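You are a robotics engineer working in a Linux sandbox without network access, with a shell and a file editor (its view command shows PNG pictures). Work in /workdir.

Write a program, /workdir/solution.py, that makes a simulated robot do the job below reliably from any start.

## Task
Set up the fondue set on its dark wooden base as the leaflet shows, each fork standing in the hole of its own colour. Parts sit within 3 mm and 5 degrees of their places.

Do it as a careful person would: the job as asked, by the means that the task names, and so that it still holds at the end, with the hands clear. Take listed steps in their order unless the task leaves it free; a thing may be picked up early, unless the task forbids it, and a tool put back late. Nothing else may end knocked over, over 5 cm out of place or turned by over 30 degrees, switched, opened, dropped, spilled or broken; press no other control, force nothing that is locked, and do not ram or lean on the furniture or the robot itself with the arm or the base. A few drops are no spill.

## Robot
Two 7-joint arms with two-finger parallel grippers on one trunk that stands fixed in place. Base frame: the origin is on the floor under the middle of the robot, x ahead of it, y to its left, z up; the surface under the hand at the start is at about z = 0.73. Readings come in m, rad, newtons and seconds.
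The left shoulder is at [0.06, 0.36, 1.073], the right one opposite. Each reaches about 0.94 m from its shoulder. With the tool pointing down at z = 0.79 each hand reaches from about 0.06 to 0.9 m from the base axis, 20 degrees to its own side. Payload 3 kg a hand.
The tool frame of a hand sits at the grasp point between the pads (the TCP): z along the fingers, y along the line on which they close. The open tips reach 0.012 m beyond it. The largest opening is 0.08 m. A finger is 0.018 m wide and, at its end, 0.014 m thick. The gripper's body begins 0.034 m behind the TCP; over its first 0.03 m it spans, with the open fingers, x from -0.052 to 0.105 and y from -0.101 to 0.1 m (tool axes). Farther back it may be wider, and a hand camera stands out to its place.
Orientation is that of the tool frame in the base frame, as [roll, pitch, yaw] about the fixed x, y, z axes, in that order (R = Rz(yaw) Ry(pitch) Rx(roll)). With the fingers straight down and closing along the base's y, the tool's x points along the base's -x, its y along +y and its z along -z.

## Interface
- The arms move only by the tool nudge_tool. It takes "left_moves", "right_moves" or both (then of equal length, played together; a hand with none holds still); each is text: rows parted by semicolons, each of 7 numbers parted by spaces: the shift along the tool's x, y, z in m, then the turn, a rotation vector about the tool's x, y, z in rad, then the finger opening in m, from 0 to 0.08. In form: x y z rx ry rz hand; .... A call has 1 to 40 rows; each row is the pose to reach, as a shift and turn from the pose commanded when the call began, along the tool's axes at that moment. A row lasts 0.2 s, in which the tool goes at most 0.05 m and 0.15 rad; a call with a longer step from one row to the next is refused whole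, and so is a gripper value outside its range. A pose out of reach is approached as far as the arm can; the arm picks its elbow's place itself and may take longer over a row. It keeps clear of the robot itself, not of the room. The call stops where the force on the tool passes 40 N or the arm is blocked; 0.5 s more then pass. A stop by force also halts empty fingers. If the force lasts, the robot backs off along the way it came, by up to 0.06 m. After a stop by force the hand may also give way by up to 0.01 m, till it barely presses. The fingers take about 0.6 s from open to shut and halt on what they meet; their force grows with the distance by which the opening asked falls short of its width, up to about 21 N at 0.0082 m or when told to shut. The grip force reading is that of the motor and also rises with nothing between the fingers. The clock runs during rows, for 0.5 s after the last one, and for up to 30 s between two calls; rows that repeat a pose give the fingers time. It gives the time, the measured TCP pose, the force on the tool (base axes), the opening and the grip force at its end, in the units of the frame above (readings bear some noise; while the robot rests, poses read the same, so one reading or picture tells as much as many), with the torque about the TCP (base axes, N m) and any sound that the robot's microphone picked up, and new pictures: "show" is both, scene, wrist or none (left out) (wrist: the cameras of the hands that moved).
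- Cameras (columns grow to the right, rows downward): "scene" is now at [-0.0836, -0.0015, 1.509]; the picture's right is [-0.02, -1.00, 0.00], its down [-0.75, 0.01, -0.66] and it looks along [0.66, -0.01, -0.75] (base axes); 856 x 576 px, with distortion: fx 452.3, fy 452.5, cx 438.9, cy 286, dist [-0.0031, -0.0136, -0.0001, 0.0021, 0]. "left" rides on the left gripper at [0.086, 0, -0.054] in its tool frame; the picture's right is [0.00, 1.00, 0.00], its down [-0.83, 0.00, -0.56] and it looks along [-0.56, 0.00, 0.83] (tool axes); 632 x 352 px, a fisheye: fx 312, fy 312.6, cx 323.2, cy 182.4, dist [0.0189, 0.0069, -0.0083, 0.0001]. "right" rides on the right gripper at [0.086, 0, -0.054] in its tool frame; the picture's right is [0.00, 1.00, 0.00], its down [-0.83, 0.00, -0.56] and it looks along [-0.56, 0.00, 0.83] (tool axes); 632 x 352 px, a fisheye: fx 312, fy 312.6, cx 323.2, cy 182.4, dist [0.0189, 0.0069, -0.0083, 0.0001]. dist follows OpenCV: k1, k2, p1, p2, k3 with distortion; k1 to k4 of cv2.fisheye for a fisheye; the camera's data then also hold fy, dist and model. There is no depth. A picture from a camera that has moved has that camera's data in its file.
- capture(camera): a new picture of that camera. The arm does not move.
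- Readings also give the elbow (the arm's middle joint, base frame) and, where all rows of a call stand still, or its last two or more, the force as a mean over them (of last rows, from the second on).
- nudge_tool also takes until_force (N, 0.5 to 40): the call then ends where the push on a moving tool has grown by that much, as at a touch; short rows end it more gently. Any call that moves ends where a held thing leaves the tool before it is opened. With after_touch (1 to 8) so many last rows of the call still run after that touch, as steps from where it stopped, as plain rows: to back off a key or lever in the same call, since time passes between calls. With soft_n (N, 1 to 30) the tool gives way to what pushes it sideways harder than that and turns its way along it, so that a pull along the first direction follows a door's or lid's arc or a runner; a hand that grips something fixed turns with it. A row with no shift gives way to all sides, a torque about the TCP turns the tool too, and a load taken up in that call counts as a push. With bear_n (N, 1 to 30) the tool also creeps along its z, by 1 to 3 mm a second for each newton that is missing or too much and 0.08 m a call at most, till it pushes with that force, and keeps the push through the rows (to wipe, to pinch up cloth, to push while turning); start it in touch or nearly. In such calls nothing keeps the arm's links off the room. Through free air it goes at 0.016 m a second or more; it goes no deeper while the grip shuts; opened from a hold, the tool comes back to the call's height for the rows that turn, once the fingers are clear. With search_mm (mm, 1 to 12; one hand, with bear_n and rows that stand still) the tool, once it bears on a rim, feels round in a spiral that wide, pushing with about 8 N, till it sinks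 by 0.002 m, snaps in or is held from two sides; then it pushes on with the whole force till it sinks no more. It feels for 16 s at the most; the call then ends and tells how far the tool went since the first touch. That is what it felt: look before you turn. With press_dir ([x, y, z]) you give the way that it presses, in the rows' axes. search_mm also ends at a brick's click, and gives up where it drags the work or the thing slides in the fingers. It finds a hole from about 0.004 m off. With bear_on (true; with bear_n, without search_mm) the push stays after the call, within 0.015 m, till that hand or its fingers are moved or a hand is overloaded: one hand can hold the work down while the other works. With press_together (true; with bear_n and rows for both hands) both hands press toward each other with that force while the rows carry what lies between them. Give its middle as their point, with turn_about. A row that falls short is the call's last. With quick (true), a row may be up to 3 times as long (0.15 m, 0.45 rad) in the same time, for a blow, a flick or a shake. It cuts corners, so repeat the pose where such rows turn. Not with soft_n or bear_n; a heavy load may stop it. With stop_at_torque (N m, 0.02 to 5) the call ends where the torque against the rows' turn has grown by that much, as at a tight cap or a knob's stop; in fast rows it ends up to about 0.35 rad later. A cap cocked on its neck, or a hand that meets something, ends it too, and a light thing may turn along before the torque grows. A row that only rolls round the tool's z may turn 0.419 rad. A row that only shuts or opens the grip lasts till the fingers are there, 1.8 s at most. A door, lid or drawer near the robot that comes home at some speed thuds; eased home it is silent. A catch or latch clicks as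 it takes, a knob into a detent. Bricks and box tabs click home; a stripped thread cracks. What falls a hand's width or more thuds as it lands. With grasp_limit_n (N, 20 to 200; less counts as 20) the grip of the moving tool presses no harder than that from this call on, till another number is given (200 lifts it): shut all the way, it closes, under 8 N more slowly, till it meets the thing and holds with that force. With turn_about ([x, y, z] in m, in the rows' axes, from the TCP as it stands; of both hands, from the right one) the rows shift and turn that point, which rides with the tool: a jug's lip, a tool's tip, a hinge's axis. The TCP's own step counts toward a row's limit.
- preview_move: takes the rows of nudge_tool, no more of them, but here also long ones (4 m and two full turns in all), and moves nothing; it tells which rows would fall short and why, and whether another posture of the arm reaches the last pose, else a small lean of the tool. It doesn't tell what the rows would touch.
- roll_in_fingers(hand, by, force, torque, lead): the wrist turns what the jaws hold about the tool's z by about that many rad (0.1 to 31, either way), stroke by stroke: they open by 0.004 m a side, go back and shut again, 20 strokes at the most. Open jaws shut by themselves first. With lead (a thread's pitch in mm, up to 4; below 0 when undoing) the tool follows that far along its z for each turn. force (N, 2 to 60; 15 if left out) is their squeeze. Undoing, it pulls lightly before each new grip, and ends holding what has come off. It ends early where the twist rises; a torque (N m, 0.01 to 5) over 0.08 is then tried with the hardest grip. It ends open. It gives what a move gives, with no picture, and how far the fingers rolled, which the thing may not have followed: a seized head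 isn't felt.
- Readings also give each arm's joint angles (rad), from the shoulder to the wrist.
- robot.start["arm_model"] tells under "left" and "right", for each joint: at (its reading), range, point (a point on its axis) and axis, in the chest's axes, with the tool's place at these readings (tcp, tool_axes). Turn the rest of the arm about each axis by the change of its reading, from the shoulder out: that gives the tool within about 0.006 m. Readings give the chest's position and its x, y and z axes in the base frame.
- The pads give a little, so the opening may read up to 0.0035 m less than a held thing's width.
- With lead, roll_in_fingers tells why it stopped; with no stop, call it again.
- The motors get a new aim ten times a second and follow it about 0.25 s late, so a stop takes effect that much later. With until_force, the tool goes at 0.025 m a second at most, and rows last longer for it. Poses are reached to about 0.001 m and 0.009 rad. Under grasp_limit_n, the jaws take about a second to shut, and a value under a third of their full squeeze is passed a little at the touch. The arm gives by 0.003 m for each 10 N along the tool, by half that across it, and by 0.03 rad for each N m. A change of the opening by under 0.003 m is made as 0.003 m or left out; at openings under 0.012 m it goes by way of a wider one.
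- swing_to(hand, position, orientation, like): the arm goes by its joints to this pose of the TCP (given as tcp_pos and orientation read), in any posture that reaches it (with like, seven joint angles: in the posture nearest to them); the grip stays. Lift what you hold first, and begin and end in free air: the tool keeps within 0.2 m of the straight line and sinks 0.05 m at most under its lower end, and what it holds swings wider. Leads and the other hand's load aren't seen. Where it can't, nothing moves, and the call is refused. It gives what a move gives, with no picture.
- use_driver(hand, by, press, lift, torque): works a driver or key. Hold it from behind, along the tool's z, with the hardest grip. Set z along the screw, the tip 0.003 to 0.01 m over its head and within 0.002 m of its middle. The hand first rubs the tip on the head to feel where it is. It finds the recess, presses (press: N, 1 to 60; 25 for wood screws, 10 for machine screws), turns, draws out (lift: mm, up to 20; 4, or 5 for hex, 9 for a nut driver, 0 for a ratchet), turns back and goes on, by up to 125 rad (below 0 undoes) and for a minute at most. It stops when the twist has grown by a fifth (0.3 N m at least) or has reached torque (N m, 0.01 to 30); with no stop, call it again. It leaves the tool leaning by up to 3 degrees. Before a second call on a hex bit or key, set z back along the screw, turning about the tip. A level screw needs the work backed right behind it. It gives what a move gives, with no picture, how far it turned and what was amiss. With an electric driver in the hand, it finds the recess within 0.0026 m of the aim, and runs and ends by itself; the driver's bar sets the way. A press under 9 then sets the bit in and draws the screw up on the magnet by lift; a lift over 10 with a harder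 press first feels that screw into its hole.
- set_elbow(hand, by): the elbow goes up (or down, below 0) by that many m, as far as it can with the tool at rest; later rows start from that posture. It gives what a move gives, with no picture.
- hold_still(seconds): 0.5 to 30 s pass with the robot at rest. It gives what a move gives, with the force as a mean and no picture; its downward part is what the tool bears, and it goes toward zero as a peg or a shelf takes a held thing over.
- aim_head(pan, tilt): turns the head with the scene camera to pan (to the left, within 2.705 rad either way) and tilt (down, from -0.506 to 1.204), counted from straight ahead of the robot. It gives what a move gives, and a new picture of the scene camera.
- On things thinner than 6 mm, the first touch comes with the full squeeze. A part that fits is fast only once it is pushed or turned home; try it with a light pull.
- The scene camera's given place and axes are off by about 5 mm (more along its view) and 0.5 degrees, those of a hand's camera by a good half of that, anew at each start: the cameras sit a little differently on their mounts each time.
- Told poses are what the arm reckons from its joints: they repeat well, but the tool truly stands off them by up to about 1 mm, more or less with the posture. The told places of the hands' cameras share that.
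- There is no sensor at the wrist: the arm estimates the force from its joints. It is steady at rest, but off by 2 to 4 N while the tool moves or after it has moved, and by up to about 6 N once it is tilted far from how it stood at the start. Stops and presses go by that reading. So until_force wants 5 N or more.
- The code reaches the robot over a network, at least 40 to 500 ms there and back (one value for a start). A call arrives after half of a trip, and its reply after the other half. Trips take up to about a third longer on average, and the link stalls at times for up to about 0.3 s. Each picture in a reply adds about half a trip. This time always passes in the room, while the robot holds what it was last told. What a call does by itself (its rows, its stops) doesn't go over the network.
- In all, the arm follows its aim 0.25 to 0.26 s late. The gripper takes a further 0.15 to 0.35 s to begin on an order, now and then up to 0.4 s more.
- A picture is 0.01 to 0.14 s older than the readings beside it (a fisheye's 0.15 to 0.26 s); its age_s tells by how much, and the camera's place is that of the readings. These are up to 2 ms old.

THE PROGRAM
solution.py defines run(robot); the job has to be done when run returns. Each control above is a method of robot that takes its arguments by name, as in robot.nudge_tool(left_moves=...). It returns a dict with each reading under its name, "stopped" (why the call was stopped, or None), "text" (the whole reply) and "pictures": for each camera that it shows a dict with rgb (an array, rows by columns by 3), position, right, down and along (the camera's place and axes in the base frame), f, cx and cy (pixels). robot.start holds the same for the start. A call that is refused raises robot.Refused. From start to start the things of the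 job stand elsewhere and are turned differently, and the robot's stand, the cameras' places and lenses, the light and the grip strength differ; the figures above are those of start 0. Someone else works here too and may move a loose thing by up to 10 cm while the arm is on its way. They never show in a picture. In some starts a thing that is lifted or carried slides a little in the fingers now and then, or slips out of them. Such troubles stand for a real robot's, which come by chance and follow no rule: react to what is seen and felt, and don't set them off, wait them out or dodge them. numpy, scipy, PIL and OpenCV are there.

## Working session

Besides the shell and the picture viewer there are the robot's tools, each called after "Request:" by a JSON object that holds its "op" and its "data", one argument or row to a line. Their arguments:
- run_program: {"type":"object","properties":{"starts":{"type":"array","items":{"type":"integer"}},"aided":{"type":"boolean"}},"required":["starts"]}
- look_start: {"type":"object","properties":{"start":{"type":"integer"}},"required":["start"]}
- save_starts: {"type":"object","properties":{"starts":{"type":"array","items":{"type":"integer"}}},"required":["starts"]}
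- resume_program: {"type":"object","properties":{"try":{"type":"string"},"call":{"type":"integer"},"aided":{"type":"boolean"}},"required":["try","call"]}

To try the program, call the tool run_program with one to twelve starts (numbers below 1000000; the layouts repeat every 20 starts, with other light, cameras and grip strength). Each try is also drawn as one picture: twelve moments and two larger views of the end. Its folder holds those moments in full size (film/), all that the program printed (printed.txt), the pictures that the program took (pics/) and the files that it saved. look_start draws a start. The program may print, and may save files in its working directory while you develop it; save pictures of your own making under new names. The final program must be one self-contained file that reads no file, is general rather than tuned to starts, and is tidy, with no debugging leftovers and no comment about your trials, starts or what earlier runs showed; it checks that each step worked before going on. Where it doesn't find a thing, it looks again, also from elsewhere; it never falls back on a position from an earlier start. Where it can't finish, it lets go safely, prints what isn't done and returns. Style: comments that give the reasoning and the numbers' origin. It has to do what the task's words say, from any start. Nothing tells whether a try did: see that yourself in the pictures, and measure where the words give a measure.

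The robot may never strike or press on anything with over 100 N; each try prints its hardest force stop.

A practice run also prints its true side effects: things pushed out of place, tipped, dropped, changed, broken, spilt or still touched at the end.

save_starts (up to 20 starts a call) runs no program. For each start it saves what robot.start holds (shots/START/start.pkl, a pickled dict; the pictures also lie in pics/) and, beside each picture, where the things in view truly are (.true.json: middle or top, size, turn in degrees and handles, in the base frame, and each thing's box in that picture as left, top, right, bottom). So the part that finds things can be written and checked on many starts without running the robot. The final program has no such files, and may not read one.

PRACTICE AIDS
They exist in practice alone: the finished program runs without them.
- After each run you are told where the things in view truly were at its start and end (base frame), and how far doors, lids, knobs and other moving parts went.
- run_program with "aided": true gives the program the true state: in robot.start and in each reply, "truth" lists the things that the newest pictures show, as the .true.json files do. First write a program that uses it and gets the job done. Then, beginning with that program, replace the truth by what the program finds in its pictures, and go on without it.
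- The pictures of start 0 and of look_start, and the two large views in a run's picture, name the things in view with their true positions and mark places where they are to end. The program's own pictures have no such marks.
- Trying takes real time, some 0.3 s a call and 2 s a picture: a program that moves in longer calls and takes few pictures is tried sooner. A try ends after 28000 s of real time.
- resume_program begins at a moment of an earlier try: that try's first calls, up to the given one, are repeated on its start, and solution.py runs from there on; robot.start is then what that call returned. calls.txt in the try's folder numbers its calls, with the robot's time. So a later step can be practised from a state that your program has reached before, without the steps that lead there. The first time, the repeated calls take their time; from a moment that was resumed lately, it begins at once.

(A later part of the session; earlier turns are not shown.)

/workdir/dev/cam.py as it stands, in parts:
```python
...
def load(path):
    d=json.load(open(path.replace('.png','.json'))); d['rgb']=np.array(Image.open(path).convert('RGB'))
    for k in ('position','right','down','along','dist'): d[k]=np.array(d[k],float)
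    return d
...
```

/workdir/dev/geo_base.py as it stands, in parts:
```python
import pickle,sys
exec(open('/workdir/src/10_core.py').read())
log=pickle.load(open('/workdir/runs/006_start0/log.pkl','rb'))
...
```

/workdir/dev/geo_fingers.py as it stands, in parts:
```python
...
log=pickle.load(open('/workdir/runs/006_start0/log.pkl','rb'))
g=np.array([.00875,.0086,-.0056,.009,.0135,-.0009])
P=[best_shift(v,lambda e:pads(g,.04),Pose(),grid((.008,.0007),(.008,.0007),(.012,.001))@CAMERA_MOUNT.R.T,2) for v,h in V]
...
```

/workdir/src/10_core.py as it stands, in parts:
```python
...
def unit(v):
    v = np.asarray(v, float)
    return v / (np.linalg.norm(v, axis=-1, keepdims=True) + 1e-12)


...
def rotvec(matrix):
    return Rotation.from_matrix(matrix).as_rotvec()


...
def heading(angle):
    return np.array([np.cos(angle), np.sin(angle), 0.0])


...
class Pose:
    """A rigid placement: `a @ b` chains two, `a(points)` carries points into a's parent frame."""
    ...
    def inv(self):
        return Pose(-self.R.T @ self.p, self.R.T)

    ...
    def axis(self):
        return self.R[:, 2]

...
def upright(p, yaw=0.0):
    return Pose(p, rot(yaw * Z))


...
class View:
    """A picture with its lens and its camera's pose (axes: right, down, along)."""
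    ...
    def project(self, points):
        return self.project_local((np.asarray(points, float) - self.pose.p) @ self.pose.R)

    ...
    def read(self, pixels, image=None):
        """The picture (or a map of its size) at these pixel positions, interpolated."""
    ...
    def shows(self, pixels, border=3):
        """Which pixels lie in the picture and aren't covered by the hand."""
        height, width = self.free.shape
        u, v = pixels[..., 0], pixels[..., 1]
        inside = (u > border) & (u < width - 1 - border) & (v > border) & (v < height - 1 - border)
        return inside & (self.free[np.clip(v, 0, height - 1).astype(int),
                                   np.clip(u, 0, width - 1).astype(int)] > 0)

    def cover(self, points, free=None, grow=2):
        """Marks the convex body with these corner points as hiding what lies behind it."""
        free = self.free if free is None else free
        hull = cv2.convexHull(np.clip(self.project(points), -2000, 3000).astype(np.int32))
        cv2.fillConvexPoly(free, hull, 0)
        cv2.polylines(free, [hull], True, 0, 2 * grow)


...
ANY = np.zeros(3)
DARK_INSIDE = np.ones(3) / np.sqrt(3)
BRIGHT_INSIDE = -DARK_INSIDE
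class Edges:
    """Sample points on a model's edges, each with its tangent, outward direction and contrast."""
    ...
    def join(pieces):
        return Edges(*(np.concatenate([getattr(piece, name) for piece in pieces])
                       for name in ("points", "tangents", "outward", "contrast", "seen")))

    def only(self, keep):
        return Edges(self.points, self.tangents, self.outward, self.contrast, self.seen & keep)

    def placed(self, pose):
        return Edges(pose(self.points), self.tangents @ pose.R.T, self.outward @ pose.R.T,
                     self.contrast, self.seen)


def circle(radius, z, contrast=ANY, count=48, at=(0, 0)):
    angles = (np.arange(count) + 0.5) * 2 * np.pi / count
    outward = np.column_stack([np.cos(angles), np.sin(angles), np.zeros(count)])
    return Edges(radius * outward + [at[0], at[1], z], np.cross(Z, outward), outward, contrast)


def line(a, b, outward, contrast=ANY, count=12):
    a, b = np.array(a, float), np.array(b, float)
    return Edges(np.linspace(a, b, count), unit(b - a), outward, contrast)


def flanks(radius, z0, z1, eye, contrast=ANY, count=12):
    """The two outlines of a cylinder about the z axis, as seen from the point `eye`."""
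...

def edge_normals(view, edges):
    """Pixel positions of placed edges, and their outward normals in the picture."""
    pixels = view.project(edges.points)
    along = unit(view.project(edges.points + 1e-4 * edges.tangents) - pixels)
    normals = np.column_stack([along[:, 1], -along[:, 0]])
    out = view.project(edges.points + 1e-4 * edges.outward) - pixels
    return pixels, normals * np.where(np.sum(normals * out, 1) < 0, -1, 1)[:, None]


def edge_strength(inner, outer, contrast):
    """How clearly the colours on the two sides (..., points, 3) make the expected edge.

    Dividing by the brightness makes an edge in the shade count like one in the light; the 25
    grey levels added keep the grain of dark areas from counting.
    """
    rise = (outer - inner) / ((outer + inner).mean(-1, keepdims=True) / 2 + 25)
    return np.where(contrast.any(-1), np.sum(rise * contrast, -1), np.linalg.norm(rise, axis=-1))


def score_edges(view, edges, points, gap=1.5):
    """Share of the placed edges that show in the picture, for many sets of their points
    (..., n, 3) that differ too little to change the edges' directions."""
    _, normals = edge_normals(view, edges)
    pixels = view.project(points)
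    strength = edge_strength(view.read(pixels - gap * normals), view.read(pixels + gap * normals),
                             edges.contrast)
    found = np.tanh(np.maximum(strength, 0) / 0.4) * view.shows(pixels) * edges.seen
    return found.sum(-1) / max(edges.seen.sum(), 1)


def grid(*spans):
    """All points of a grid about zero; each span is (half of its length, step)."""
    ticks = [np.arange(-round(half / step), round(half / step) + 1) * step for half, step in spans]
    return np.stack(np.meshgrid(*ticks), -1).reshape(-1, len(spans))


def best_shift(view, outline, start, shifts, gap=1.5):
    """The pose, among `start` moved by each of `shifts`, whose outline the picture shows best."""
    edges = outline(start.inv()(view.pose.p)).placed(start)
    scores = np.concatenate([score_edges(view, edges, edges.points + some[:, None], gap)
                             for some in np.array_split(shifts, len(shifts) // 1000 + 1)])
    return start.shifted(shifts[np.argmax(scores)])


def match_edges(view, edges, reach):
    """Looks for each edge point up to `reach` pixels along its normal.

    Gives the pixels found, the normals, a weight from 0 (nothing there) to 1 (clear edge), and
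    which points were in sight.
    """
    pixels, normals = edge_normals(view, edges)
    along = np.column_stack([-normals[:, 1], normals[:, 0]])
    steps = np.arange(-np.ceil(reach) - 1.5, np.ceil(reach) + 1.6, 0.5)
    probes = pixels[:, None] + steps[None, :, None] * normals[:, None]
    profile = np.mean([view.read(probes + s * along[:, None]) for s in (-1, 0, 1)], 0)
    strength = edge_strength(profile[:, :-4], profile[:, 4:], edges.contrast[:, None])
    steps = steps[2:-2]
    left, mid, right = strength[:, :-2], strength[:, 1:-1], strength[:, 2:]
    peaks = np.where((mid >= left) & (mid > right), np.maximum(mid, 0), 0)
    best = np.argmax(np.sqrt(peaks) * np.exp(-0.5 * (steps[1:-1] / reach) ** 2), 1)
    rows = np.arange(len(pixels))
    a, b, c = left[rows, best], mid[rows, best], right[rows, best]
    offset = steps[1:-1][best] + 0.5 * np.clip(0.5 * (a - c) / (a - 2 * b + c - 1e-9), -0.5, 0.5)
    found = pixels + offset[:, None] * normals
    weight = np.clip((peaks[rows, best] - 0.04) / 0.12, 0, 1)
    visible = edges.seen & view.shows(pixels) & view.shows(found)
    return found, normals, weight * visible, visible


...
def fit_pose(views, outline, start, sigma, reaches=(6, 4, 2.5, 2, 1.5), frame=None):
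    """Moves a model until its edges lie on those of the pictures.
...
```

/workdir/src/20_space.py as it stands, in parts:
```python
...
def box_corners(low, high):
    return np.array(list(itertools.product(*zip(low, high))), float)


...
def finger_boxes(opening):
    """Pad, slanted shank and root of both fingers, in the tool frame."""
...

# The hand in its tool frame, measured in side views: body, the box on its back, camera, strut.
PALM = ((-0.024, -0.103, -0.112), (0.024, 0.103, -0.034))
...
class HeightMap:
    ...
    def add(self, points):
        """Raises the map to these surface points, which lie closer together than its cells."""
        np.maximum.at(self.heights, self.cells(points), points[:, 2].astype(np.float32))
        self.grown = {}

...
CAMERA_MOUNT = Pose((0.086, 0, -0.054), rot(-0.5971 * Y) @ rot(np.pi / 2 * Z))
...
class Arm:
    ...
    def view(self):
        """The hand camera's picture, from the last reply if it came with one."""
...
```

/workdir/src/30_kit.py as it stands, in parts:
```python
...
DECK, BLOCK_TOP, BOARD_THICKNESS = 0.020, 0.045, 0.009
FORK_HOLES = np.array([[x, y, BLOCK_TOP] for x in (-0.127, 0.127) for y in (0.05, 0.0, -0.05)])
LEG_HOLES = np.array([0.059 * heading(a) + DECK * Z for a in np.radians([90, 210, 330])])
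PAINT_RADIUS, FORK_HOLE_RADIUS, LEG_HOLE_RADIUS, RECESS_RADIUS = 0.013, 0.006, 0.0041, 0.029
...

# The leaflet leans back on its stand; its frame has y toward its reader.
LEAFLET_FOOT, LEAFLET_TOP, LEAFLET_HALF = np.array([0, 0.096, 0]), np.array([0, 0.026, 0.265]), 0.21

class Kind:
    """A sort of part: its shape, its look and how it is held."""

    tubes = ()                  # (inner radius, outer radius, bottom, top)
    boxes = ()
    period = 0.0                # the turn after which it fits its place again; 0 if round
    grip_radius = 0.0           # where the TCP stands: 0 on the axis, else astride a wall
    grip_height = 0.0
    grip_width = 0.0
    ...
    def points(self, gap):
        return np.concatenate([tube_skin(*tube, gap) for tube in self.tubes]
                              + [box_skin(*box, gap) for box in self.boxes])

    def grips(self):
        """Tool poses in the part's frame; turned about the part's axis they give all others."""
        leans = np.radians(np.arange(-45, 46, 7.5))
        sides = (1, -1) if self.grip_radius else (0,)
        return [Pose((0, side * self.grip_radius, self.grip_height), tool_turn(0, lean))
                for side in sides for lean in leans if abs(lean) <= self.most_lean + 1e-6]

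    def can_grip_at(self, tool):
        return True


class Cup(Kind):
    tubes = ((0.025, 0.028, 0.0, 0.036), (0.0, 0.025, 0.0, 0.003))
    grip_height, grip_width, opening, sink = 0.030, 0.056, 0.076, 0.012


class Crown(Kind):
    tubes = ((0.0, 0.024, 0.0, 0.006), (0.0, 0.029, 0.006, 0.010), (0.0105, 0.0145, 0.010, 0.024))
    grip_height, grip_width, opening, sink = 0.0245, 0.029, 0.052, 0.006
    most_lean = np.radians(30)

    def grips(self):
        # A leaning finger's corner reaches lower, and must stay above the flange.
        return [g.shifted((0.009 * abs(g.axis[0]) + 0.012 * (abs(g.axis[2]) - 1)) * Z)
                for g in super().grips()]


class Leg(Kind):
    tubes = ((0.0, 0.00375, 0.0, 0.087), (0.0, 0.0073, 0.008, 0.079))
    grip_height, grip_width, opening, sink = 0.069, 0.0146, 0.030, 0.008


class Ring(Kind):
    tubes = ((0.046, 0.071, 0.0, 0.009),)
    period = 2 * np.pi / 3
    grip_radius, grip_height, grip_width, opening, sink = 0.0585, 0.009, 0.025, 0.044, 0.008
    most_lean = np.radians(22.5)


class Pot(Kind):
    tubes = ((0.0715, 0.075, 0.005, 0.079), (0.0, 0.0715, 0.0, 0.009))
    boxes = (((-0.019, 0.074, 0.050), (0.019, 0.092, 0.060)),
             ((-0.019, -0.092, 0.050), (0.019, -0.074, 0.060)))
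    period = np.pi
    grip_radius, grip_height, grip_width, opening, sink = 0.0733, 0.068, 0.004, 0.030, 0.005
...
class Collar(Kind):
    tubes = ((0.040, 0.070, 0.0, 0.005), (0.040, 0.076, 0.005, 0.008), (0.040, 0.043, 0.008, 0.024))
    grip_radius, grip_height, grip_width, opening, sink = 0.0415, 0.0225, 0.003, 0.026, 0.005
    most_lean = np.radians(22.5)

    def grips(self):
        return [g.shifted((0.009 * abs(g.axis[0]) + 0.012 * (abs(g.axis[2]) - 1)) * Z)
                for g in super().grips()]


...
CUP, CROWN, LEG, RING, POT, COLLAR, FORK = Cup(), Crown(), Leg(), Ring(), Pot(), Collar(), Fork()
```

View /tmp/a.png

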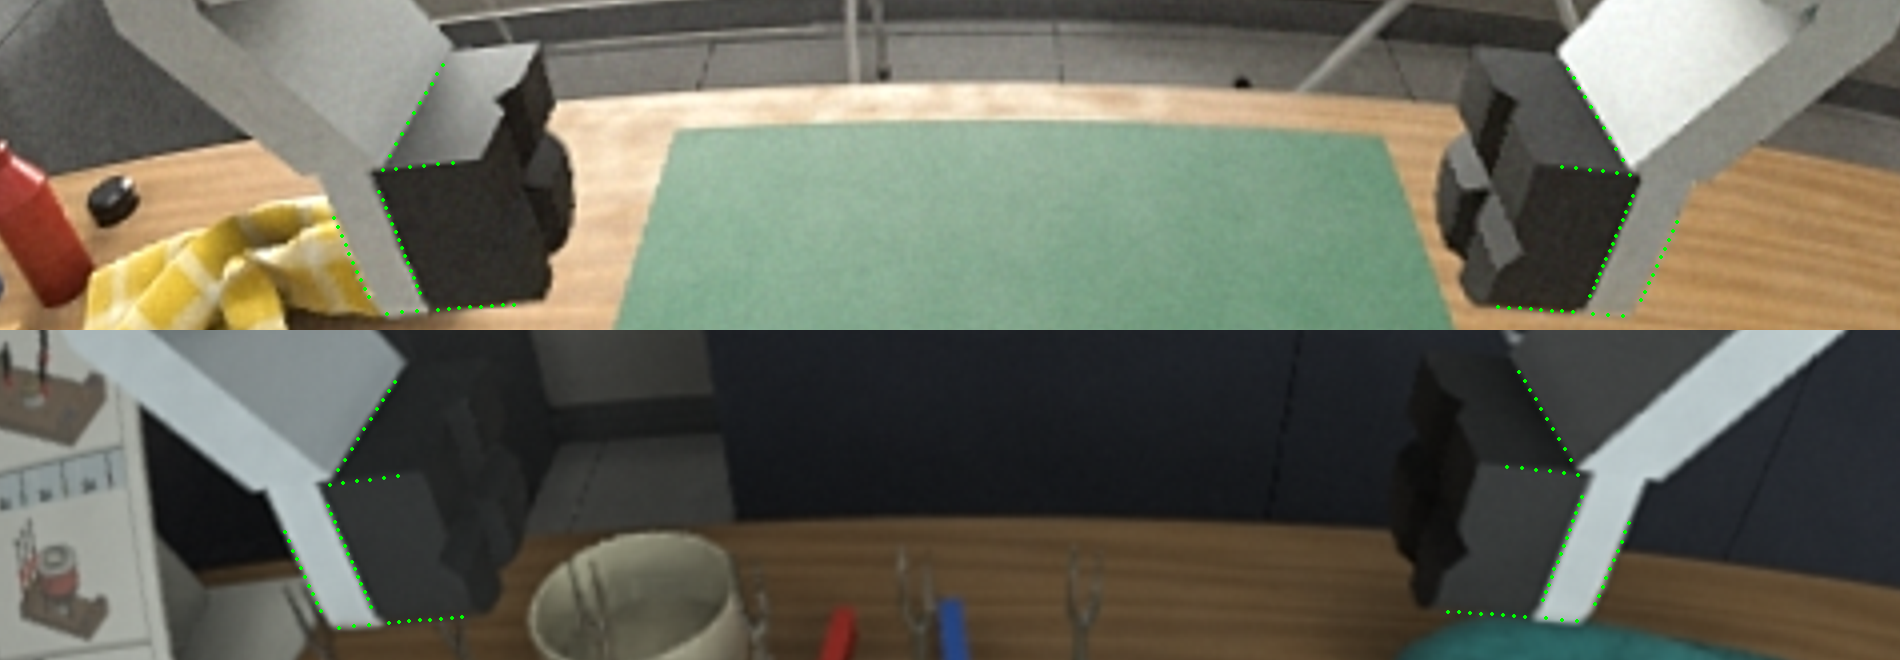

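```bash
cd /workdir
python3 - <<'E'
s=open('src/10_core.py').read()
old=s[s.index("def edge_strength"):s.index("def score_edges")]
new='''def edge_rise(inner, outer, contrast):
    """The step between the colours on an edge's two sides (..., 3), and the same as a share of
    their brightness. That makes an edge in the shade count like one in the light; the 25 grey
    levels added keep the grain of dark areas from counting."""
    step = outer - inner
    rise = np.where(contrast.any(-1), np.sum(step * contrast, -1), np.linalg.norm(step, axis=-1))
    return rise, rise / ((outer + inner).mean(-1) / 2 + 25)


'''
s=s.replace(old,new)
s=s.replace('''    strength = edge_strength(view.read(pixels - gap * normals), view.read(pixels + gap * normals),
                             edges.contrast)''','''    _, strength = edge_rise(view.read(pixels - gap * normals), view.read(pixels + gap * normals),
                            edges.contrast)''')
s=s.replace("    strength = edge_strength(profile[:, :-4], profile[:, 4:], edges.contrast[:, None])","    rise, strength = edge_rise(profile[:, :-4], profile[:, 4:], edges.contrast[:, None])")
s=s.replace("left, mid, right = strength[:, :-2], strength[:, 1:-1], strength[:, 2:]","left, mid, right = rise[:, :-2], rise[:, 1:-1], rise[:, 2:]")
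s=s.replace("np.where((mid >= left) & (mid > right), np.maximum(mid, 0), 0)","np.where((mid >= left) & (mid > right), np.maximum(strength[:, 1:-1], 0), 0)")
s=s.replace('''def edge_normals''','''def rim(radius, z, wall, face, eye, contrast=ANY, crease=None, count=48, at=(0, 0)):
    """Where a round wall (1: it faces outward, -1: inward) meets a flat face (1: up, -1: down).

    Where just one of the two is seen, the rim stands against the background with `contrast`;
    where both are, it is a crease, which counts only if its contrast (from face to wall) is given.
    """
    ring = circle(radius, z, count=count, at=at)
    sight = eye - ring.points
    wall_seen, face_seen = wall * np.sum(ring.outward * sight, 1) > 0, face * sight[:, 2] > 0
    both = (wall_seen & face_seen)[:, None]
    return Edges(ring.points, ring.tangents, wall * ring.outward + np.where(both, -face, face) * Z,
                 np.where(both, ANY if crease is None else crease, contrast),
                 (wall_seen != face_seen) | (both[:, 0] & (crease is not None)))


def box_outline(low, high, eye, contrast=ANY, count=8, trim=0.003):
    """The edges of a box that stand against the background, less `trim` at their round ends."""
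    low, high, axes = np.array(low, float), np.array(high, float), np.eye(3)
    pieces = []
    for i, j, k in ((0, 1, 2), (1, 2, 0), (2, 0, 1)):
        for sj, sk in itertools.product((-1, 1), repeat=2):
            a = (low + high) / 2 + (sj * axes[j] + sk * axes[k]) * (high - low) / 2
            half = max((high - low)[i] / 2 - trim, 1e-4) * axes[i]
            if (sj * (eye - a)[j] > 0) != (sk * (eye - a)[k] > 0):
                pieces.append(line(a - half, a + half, sj * axes[j] + sk * axes[k], contrast, count))
    return Edges.join(pieces)


def edge_normals''',1)
open('src/10_core.py','w').write(s)
s=open('dev/geo_fingers.py').read()
s=s.replace("g=np.array([.00875,.0086,-.0056,.009,.0135,-.0009])","g=np.array([.00875,.0092,-.0059,.009,.014,-.0009])")
open('dev/geo_fingers.py','w').write(s)
E
python3 dev/geo_base.py; python3 dev/geo_fingers.py; cat > /tmp/z.py <<'E'
import pickle
from PIL import Image
log=pickle.load(open('runs/007_start0/log.pkl','rb'))
W=Image.new('RGB',(1900,1200))
for k,(i,b) in enumerate([(0,(236,70,386,220)),(3,(220,0,400,180)),(6,(236,60,386,210)),(12,(270,80,420,230)),(15,(230,0,380,150)),(50,(230,0,380,150))]):
    W.paste(Image.fromarray(log[i][3]['rgb']).rotate(180).crop(b).resize((600,600),Image.BICUBIC),((k%3)*630,(k//3)*600))
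W.save('/tmp/a.png')
E
python3 /tmp/z.py
```

```text
right 68 mount [-1.28 -0.92 -4.1   2.19  0.2  -0.38] base [-0.27 -0.33 -1.18 -1.11] geo [127.04  49.92  59.    19.84] rms 0.09908299116139539 0.0662458165053863
[0.07 0.11 0.11 0.15 0.14 0.18]
sd [0.43 0.58 0.75 1.22 1.73 2.01 0.17 0.16 0.95 2.31 0.33 0.14 0.16 0.22]
left 41 mount [ 1.1   2.6  -1.17  1.93 -0.38  0.87] base [ 0.07 -0.54  0.32  1.07] geo [126.83  49.85  59.06  19.78] rms 0.12639795522392416 0.06879252979601347
[0.07 0.13 0.12 0.19 0.16 0.34]
sd [0.65 0.7  0.72 1.7  2.18 2.06 0.3  0.27 1.11 2.27 0.5  0.21 0.23 0.32]
[ 8.75  9.21 -5.95  9.   14.07 -0.96] mean [0.22 0.22 0.12] sd [2.42 1.85 2.18] rms 0.3299938025650538 sup [0.66 0.8  0.89]
[ 8.75  9.21 -5.95  9.01 14.07 -0.96] mean [0.22 0.22 0.12] sd [2.42 1.85 2.18] rms 0.3269851384109612 sup [0.68 0.82 0.9 ]
[ 8.75  9.21 -5.95  9.01 14.07 -0.96] mean [0.22 0.22 0.12] sd [2.42 1.85 2.18] rms 0.32565001284046863 sup [0.72 0.82 0.9 ]
[0.3  0.27 0.48 0.53 0.29 0.01]
start0 fingers->camera error [array([ 1.23,  2.69, -1.43]), array([-1.28, -0.98, -4.91])]
{'right': array([-1.28, -0.92, -4.1 ,  2.19,  0.2 , -0.38]), 'left': array([ 1.1 ,  2.6 , -1.17,  1.93, -0.38,  0.87])}
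[-0.2   0.26  0.01  0.13 -0.51 -0.74] [1.86 1.57 2.85 0.6  1.18 2.53] [5.69 3.1  5.76 1.21 2.82 5.49]
[[ 1.34  2.65 -1.41 -0.42 -1.38 -0.34]
 [-1.25 -1.02 -4.9  -0.37 -1.2  -2.26]]
```

View /tmp/a.png

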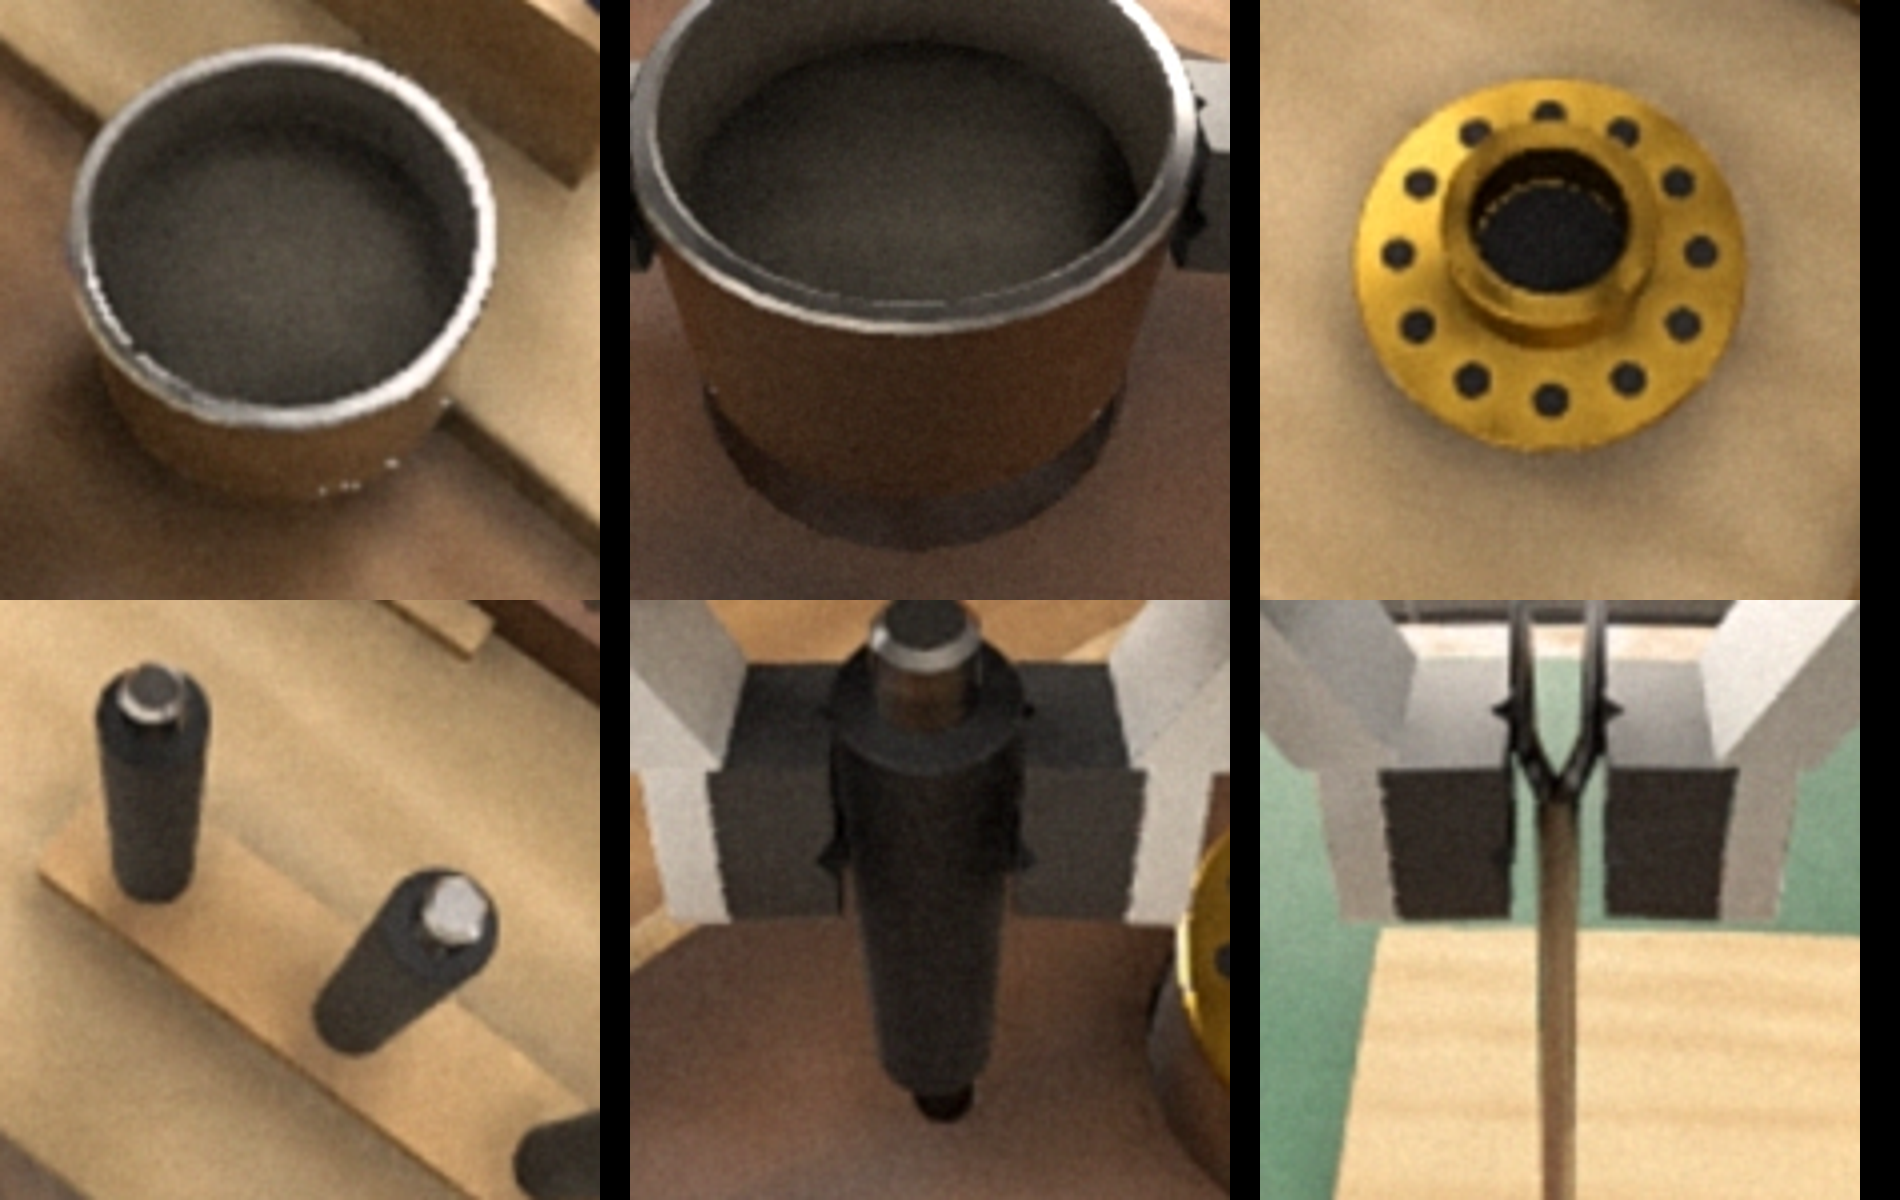

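```bash
cd /workdir && python3 - <<'E'
s=open('src/30_kit.py').read()
s=s.replace('''# The leaflet leans back''','''
def base_outline(eye):
    """Paint rings and holes; the ones on the deck only where the end blocks don't hide them."""
    pieces = [circle(r, z, contrast, count, (x, y)) for x, y, z in FORK_HOLES
              for r, contrast, count in ((PAINT_RADIUS, BRIGHT_INSIDE, 24),
                                         (FORK_HOLE_RADIUS, DARK_INSIDE, 16))]
    pieces += [circle(LEG_HOLE_RADIUS, z, DARK_INSIDE, 16, (x, y)) for x, y, z in LEG_HOLES]
    edges = Edges.join(pieces)
    sight = eye - edges.points
    crossing = edges.points + sight * ((BLOCK_TOP - edges.points[:, 2]) / sight[:, 2])[:, None]
    return edges.only((edges.points[:, 2] > DECK) | (np.abs(crossing[:, 0]) < 0.109))


# The leaflet leans back''')
s=s.replace('''    def grips(self):
        """Tool poses''','''    def contains(self, points, skin=0.0):
        """Which points, given in the part's frame, lie deeper than `skin` inside it."""
        r, z = np.hypot(points[..., 0], points[..., 1]), points[..., 2]
        inside = np.zeros(r.shape, bool)
        for inner, outer, z0, z1 in self.tubes:
            inside |= ((r >= (inner + skin) * (inner > 0)) & (r < outer - skin)
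                       & (z > z0 + skin) & (z < z1 - skin))
        for low, high in self.boxes:
            inside |= np.all((points > np.add(low, skin)) & (points < np.subtract(high, skin)), -1)
        return inside

    def outline(self, eye):
        """The part's edges that it doesn't hide itself, for a camera at `eye`."""
        edges = Edges.join(self.edges(eye))
        reach = np.arange(0.002, np.hypot(2 * self.radius, self.height), 0.002)
        sight = edges.points[:, None] + reach[:, None] * unit(eye - edges.points)[:, None]
        return edges.only(~self.contains(sight, 0.0005).any(1))

    def grips(self):
        """Tool poses''')
s=s.replace('''0.030, 0.056, 0.076, 0.012
''','''0.030, 0.056, 0.076, 0.012

    def edges(self, eye):
        # The polished wall mirrors the wood around it; only the bright lip stands out.
        return [circle(0.025, 0.0356, DARK_INSIDE, 64), circle(0.028, 0.0352, BRIGHT_INSIDE, 64)]
''')
s=s.replace('''    most_lean = np.radians(30)

''','''    most_lean = np.radians(30)

    def edges(self, eye):
        dots = [circle(0.002, 0.010, DARK_INSIDE, 8, 0.022 * heading(a))
                for a in np.radians(np.arange(0, 360, 30))]
        return [rim(0.029, 0.0097, 1, 1, eye, GOLD_INSIDE), rim(0.029, 0.0063, 1, -1, eye, GOLD_INSIDE),
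                circle(0.0105, 0.024, DARK_INSIDE, 32), Edges.join(dots)]

''')
s=s.replace('''0.069, 0.0146, 0.030, 0.008
''','''0.069, 0.0146, 0.030, 0.008

    def edges(self, eye):
        return [flanks(0.0073, 0.010, 0.077, eye, DARK_INSIDE, 24),
                rim(0.0073, 0.008, 1, -1, eye, DARK_INSIDE, count=24),
                rim(0.0073, 0.079, 1, 1, eye, DARK_INSIDE, ANY, count=24)]
''')
s=s.replace('''0.0585, 0.009, 0.025, 0.044, 0.008
    most_lean = np.radians(22.5)
''','''0.0585, 0.009, 0.025, 0.044, 0.008
    most_lean = np.radians(22.5)

    def edges(self, eye):
        rims = [rim(r, z, wall, face, eye, DARK_INSIDE, count=72)
                for r, wall in ((0.071, 1), (0.046, -1)) for z, face in ((0.009, 1), (0.0, -1))]
        holes = [circle(0.0045, 0.009, ANY, 20, hole) for hole in LEG_HOLES]
        return rims + [Edges.join(holes)]
''')
s=s.replace('''    def can_grip_at(self, tool):
        return abs(tool.p[0]) > 0.034''','''    def edges(self, eye):
        return [circle(0.0715, 0.0785, -RED_INSIDE, 96), rim(0.075, 0.0785, 1, 1, eye, RED_INSIDE, count=96),
                flanks(0.075, 0.015, 0.075, eye, RED_INSIDE), rim(0.075, 0.006, 1, -1, eye, RED_INSIDE),
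                Edges.join([box_outline(*box, eye, RED_INSIDE) for box in self.boxes])]

    def can_grip_at(self, tool):
        return abs(tool.p[0]) > 0.034''')
s=s.replace('''0.0415, 0.0225, 0.003, 0.026, 0.005
    most_lean = np.radians(22.5)
''','''0.0415, 0.0225, 0.003, 0.026, 0.005
    most_lean = np.radians(22.5)

    def edges(self, eye):
        return [rim(0.076, 0.008, 1, 1, eye, count=96), rim(0.076, 0.005, 1, -1, eye, count=96),
                circle(0.043, 0.024), circle(0.040, 0.024)]
''')
s=s.replace('''    def can_grip_at(self, tool):
        return abs(tool.R''','''    def edges(self, eye):
        tines = [flanks(0.001, 0.174, 0.192, eye - x * X, count=6).placed(Pose(x * X))
                 for x in (-0.004, 0.004)]
        return [flanks(0.0055, 0.003, 0.085, eye, count=24), rim(0.0055, 0.0, 1, -1, eye, count=24),
                rim(0.0055, 0.088, 1, 1, eye, count=24), flanks(0.0021, 0.1, 0.16, eye, count=14),
                Edges.join(tines)]

    def can_grip_at(self, tool):
        return abs(tool.R''')
s=s.replace('''class Kind:''','''# Against the wood, brass has less blue for its green, and the red enamel less green for its red.
GOLD_INSIDE, RED_INSIDE = unit([0, -0.6, 1]), unit([-0.5, 1, 0.3])


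class Kind:''')
open('src/30_kit.py','w').write(s)
s=open('src/20_space.py').read()
s=s.replace('''# The hand in its tool frame''','''def pad_outline(opening):
    """Edges of the black pads and of their white shanks, as the hand camera sees them. The sizes
    were fitted to pictures of cameras whose mounts' errors average out."""
    front, top, tip, seam, back = 0.00875, -0.00595, 0.009, 0.0092, 0.0141
    pieces = []
    for side in (1, -1):
        for a, b, outward, contrast, count in (
                ((front, seam, top + 0.002), (front, seam, tip - 0.002), Y, DARK_INSIDE, 14),
                ((0.007, seam - 0.001, top), (-0.007, seam - 0.001, top), Y, DARK_INSIDE, 10),
                ((front, 0.001, tip), (front, seam - 0.001, tip), Z, DARK_INSIDE, 8),
                ((front, seam + 0.001, tip), (front, back - 0.001, tip), Z, ANY, 3),
                ((front, 0.002, top), (front, seam - 0.001, top), -Z, ANY, 6),
                ((front, back, top + 0.004), (front, back, tip - 0.002), Y, ANY, 10)):
            a, b = ((np.add(p, opening / 2 * Y)) * (1, side, 1) for p in (a, b))
            pieces.append(line(a, b, outward * (1, side, 1), contrast, count))
    return Edges.join(pieces)


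# The hand in its tool frame''')
open('src/20_space.py','w').write(s)
E
cat > dev/lib.py <<'E'
import pickle,sys,glob,json,time
from PIL import Image,ImageDraw
for f in sorted(glob.glob('/workdir/src/*.py')): exec(compile(open(f).read(),f,'exec'))
np.set_printoptions(suppress=True,linewidth=200)
def mm(v,n=1): return np.round(np.asarray(v)*1e3,n)
def overlay(v,edgesets,size=600,pad=12,box=None):
    U=np.concatenate([v.project(e.points[e.seen]) for e in edgesets]); U=U[v.shows(U)]
    if box is None:
        lo,hi=(U.min(0)-pad,U.max(0)+pad) if len(U) else (np.zeros(2),np.array(v.rgb.shape[1::-1])); c=(lo+hi)/2; h=(hi-lo).max()/2; box=[int(c[0]-h),int(c[1]-h),int(c[0]-h)+int(2*h),int(c[1]-h)+int(2*h)]
    k=size/(box[2]-box[0]); im=Image.fromarray(v.rgb.astype(np.uint8)).crop(box).resize((size,int(k*(box[3]-box[1]))),Image.BICUBIC); D=ImageDraw.Draw(im)
    for e in edgesets:
        f,n,w,vis=match_edges(v,e,2); P=v.project(e.points); ok=(w>0.3)&(np.abs(np.sum((f-P)*n,1))<1)
        for u,o in zip(P[vis],ok[vis]): x,y=(u+.5-box[:2])*k; D.ellipse((x-1.3,y-1.3,x+1.3,y+1.3),fill=(0,255,0) if o else (255,0,255))
    return im.rotate(180) if v.fisheye else im
def sheet(ims,cols,out='/tmp/a.png',tags=None):
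    w=max(i.width for i in ims);h=max(i.height for i in ims); W=Image.new('RGB',(w*cols,h*-(-len(ims)//cols)))
    for k,i in enumerate(ims):
        if tags: ImageDraw.Draw(i).text((3,3),str(tags[k]),fill=(255,255,0))
        W.paste(i,((k%cols)*w,(k//cols)*h))
    W.save(out)
def mount_of(pic):
    v=View(pic); v.pose=CAMERA_MOUNT; e=pad_outline(.08)
    p=best_shift(v,lambda _:e,Pose(),grid((.008,.0007),(.008,.0007),(.012,.001))@CAMERA_MOUNT.R.T,2)
    f=fit_pose([v],lambda _:e,p,[.003]*3+[.004]*3,(2.5,2,1.5),frame=Pose(p.p)@CAMERA_MOUNT)
    return CAMERA_MOUNT.inv()@f.pose.inv()@CAMERA_MOUNT
def residuals(views,kind,pose):
    out=[]
    for v in views:
        eye=pose.inv()(v.pose.p); pcs=kind.edges(eye); e=kind.outline(eye).placed(pose)
        f,n,w,vis=match_edges(v,e,2.5); d=np.sum((f-v.project(e.points))*n,1)*np.linalg.norm(e.points-v.pose.p,axis=1)/v.focal[0]
        i=0; row=[]
        for p in pcs:
            sl=slice(i,i+len(p.points)); i+=len(p.points); g=w[sl]>.3
            row.append('%+.2f~%.2f(%d/%d)'%(np.median(d[sl][g])*1e3,np.std(d[sl][g])*1e3,g.sum(),vis[sl].sum()) if g.any() else '-')
        out.append(' '.join(row))
    return '\n      '.join(out)
E
cat > dev/t_outl.py <<'E'
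exec(open('/workdir/dev/lib.py').read())
log=pickle.load(open('/workdir/runs/007_start0/log.pkl','rb')); st=pickle.load(open('/workdir/shots/0/start.pkl','rb'))
M={s:mount_of(st['pictures'][s]) for s in('left','right')}
def V(i):
    t,s,r,p=log[i][:4]; v=View(p); v.tool=v.told@CAMERA_MOUNT.inv(); v.pose=v.told@M[s]
    for box in finger_boxes(r[s+'_gripper_width']): v.cover(v.tool(box_corners(*box)),grow=1)
    return v
B=upright([0.677,-0.1,0.739],np.pi/2)
f=fit_pose([V(i) for i in (3,9,15,21,27)],base_outline,B,[.003,.003,.003,0,0,.01]); print('base',mm(f.pose.p),f.pose.yaw,f.support)
for i in (3,9,15,21,27,33,39,45):
    g=fit_pose([V(i)],base_outline,f.pose,[.002,.002,.002,.003,.003,.003]); print(i,mm(g.pose.p-f.pose.p,2),mm(rotvec(g.pose.R@f.pose.R.T)),'sup %.2f %.2f'%(g.support,g.in_view),mm(np.sqrt(np.diag(g.covariance)),2))
tr={t['name']:t for t in log[0][2]['truth']+log[30][2]['truth']+log[36][2]['truth']+log[42][2]['truth']}
ims=[]
for k,name,ids,p in ((CUP,'burner cup',(0,1),None),(CROWN,'burner crown',(6,7),None),(LEG,0,(12,13),(.515,-.15,.742)),(RING,'pot ring',(30,31),None),(POT,'cheese pot',(36,37),None),(COLLAR,'splash collar',(42,43),None),(FORK,0,(48,49),(.525,.253,.739))):
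    if name: t=[u for u in st and json.load(open('/workdir/shots/0/pics/000_scene.true.json'))['things'] if u['name']==name][0]; P=upright(np.array(t['centre'])-Z*k.height/2,np.radians(t['yaw'])); print(name,t['centre'],t['size'],t['yaw'],t['tilt'])
    else: P=upright(p,np.pi/2)
    for i in ids:
        v=V(i); s=best_shift(v,k.outline,P,grid((.004,.0005),(.004,.0005),(.002,.001)))
        f=fit_pose([v],k.outline,s,[.003,.003,.003,.05,.05,.05 if k is not LEG and k is not CUP and k is not COLLAR else 0])
        print('  ',k.name,i,mm(f.pose.p),'tilt',np.round(np.degrees(f.pose.axis[:2]),1),'yaw %.1f sup %.2f'%(np.degrees(f.pose.yaw),f.support),mm(np.sqrt(np.diag(f.covariance)),1)); print('     ',residuals([v],k,f.pose))
        ims.append(overlay(v,[k.outline(f.pose.inv()(v.pose.p)).placed(f.pose)],475))
sheet(ims,4)
E
python3 dev/t_outl.py
```

```text
base [ 676.5 -101.5  738.6] 1.5717761956780543 0.7802509684605032
3 [0.71 1.31 0.08] [-0.4 -0.2 -1.4] sup 0.88 0.83 [0.14 0.11 0.08 1.72 1.27 0.78]
9 [-0.06  0.19 -0.01] [-1.1 -0.8 -0.7] sup 0.96 0.81 [0.12 0.11 0.1  1.87 1.41 0.71]
15 [-0.19 -0.12  0.  ] [-1.1 -0.1 -1.1] sup 0.96 0.81 [0.08 0.12 0.13 2.27 1.37 0.67]
21 [ 0.14  0.11 -0.14] [-1.2 -0.6 -0.6] sup 0.87 0.81 [0.08 0.13 0.14 2.35 1.38 0.69]
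27 [0.06 0.05 0.45] [-0.6 -0.8 -0.7] sup 0.91 0.67 [0.13 0.17 0.15 2.2  2.04 1.26]
33 [0.31 0.23 0.22] [-0.1 -0.2 -0.1] sup 0.56 0.82 [0.17 0.17 0.15 2.54 2.24 1.42]
39 [-0.12  0.65  2.31] [-0.7 -0.   2.1] sup 0.58 0.77 [0.17 0.2  0.21 2.79 2.47 1.46]
45 [ 0.54 -0.32  0.27] [-0.2 -0.2 -1. ] sup 0.42 1.00 [0.24 0.33 0.76 2.91 2.93 2.15]
burner cup [0.447, 0.09, 0.754] [0.056, 0.056, 0.036] -26.0 15
   cup 0 [448.7  91.2 735.6] tilt [-4.   0.7] yaw -26.0 sup 0.47 [ 0.9  0.9  0.7 24.7 26.2  0. ]
      +0.15~0.47(44/64) +0.03~0.67(53/64)
   cup 1 [443.1  89.  734.9] tilt [-0.3 -1.1] yaw -26.0 sup 0.20 [ 0.6  1.5  0.7 20.5 16.   0. ]
      -0.04~0.43(23/39) +0.45~0.46(7/27)
burner crown [0.525, -0.07, 0.751] [0.058, 0.058, 0.024] 90.0 0
   crown 6 [526.2 -69.8 737.8] tilt [-1.2 -0.7] yaw 88.9 sup 0.72 [ 0.2  0.3  0.7 13.5 17.3  7.7]
      -0.23~0.30(32/32) -0.09~0.16(16/16) +0.17~0.22(32/32) +0.35~0.41(96/96)
   crown 7 [526.1 -69.2 738.1] tilt [-2.8 -0.3] yaw 91.6 sup 0.63 [ 0.3  0.3  0.4 10.9 13.6 10.2]
      -1.11~0.62(5/8) -0.04~0.14(16/16) +0.02~0.30(32/32) +0.30~0.46(36/40)
   leg 12 [ 516.1 -149.7  741.3] tilt [-0.4 -0.1] yaw 90.0 sup 0.91 [0.3 0.4 1.6 6.3 5.5 0. ]
      +0.03~0.09(48/48) -0.01~0.10(11/11) +0.04~0.35(21/24)
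   leg 13 [ 515.2 -149.3  742.1] tilt [-0.6 -0.1] yaw 90.0 sup 0.96 [0.3 0.3 1.1 5.8 6.2 0. ]
      +0.07~0.09(30/30) -0.03~0.04(11/11) +0.06~0.32(10/11)
pot ring [0.695, -0.43, 0.751] [0.142, 0.142, 0.009] 90.0 0
   ring 30 [ 694.3 -431.2  745.5] tilt [-0.   0.1] yaw 90.0 sup 0.64 [0.1 0.1 0.2 3.7 4.3 2.9]
      -0.04~0.10(48/48) -0.05~0.10(19/19) -1.06~0.79(22/25) -1.26~0.71(43/47) -0.04~0.35(60/60)
   ring 31 [ 693.9 -431.1  746.2] tilt [-0.1  0.3] yaw 90.0 sup 0.67 [0.1 0.2 0.2 2.6 3.7 2.6]
      -0.03~0.08(29/29) -0.05~0.14(19/19) -0.18~0.54(8/17) -0.80~0.76(21/30) +0.07~0.25(40/40)
cheese pot [0.647, 0.211, 0.779] [0.15, 0.184, 0.079] -169.0 0
   pot 36 [647.1 212.  739.3] tilt [-0.   0.1] yaw -169.2 sup 0.62 [0.2 0.3 0.2 3.1 2.9 2.4]
      -0.03~0.06(88/88) +0.24~0.62(56/62) -0.66~0.74(7/24) +0.63~0.25(2/8) -0.13~0.67(35/48)
   pot 37 [648.2 213.6 739.6] tilt [0.9 0.5] yaw -169.4 sup 0.29 [ 1.   0.4  0.3  5.2 13.6  4.1]
      -0.01~0.04(11/30) +1.37~0.04(2/11) +0.37~0.00(1/18) - -0.01~0.26(31/48)
splash collar [0.537, -0.35, 0.751] [0.152, 0.152, 0.024] 90.0 0
   collar 42 [ 537.6 -350.6  739.6] tilt [-0.2  0. ] yaw 90.0 sup 0.77 [0.1 0.1 0.2 3.5 3.8 0. ]
      +0.03~0.14(74/74) -0.10~0.08(13/13) -0.10~0.35(33/45) -0.46~0.29(46/46)
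   collar 43 [ 536.9 -351.3  739.4] tilt [-0.  -0.3] yaw 90.0 sup 0.74 [0.1 0.1 0.2 3.8 2.8 0. ]
      +0.03~0.15(52/52) -0.28~0.12(13/13) -0.06~0.25(26/31) -0.11~0.39(26/26)
   fork 48 [526.4 252.8 736.5] tilt [-0.4 -0.1] yaw 90.0 sup 0.75 [ 0.3  1.   2.6 10.8  2.6 50. ]
      -0.31~0.75(48/48) +0.05~1.06(9/12) -0.04~0.13(10/10) -0.06~0.18(28/28) -0.53~0.66(20/24)
   fork 49 [526.5 252.3 734.7] tilt [ 0.5 -0.1] yaw 90.0 sup 0.80 [ 0.2  1.   2.1 11.5  1.8 50. ]
      -0.15~0.71(48/48) +0.04~0.92(12/12) -0.04~0.11(10/10) -0.14~0.10(28/28) +0.01~0.50(8/8)
```

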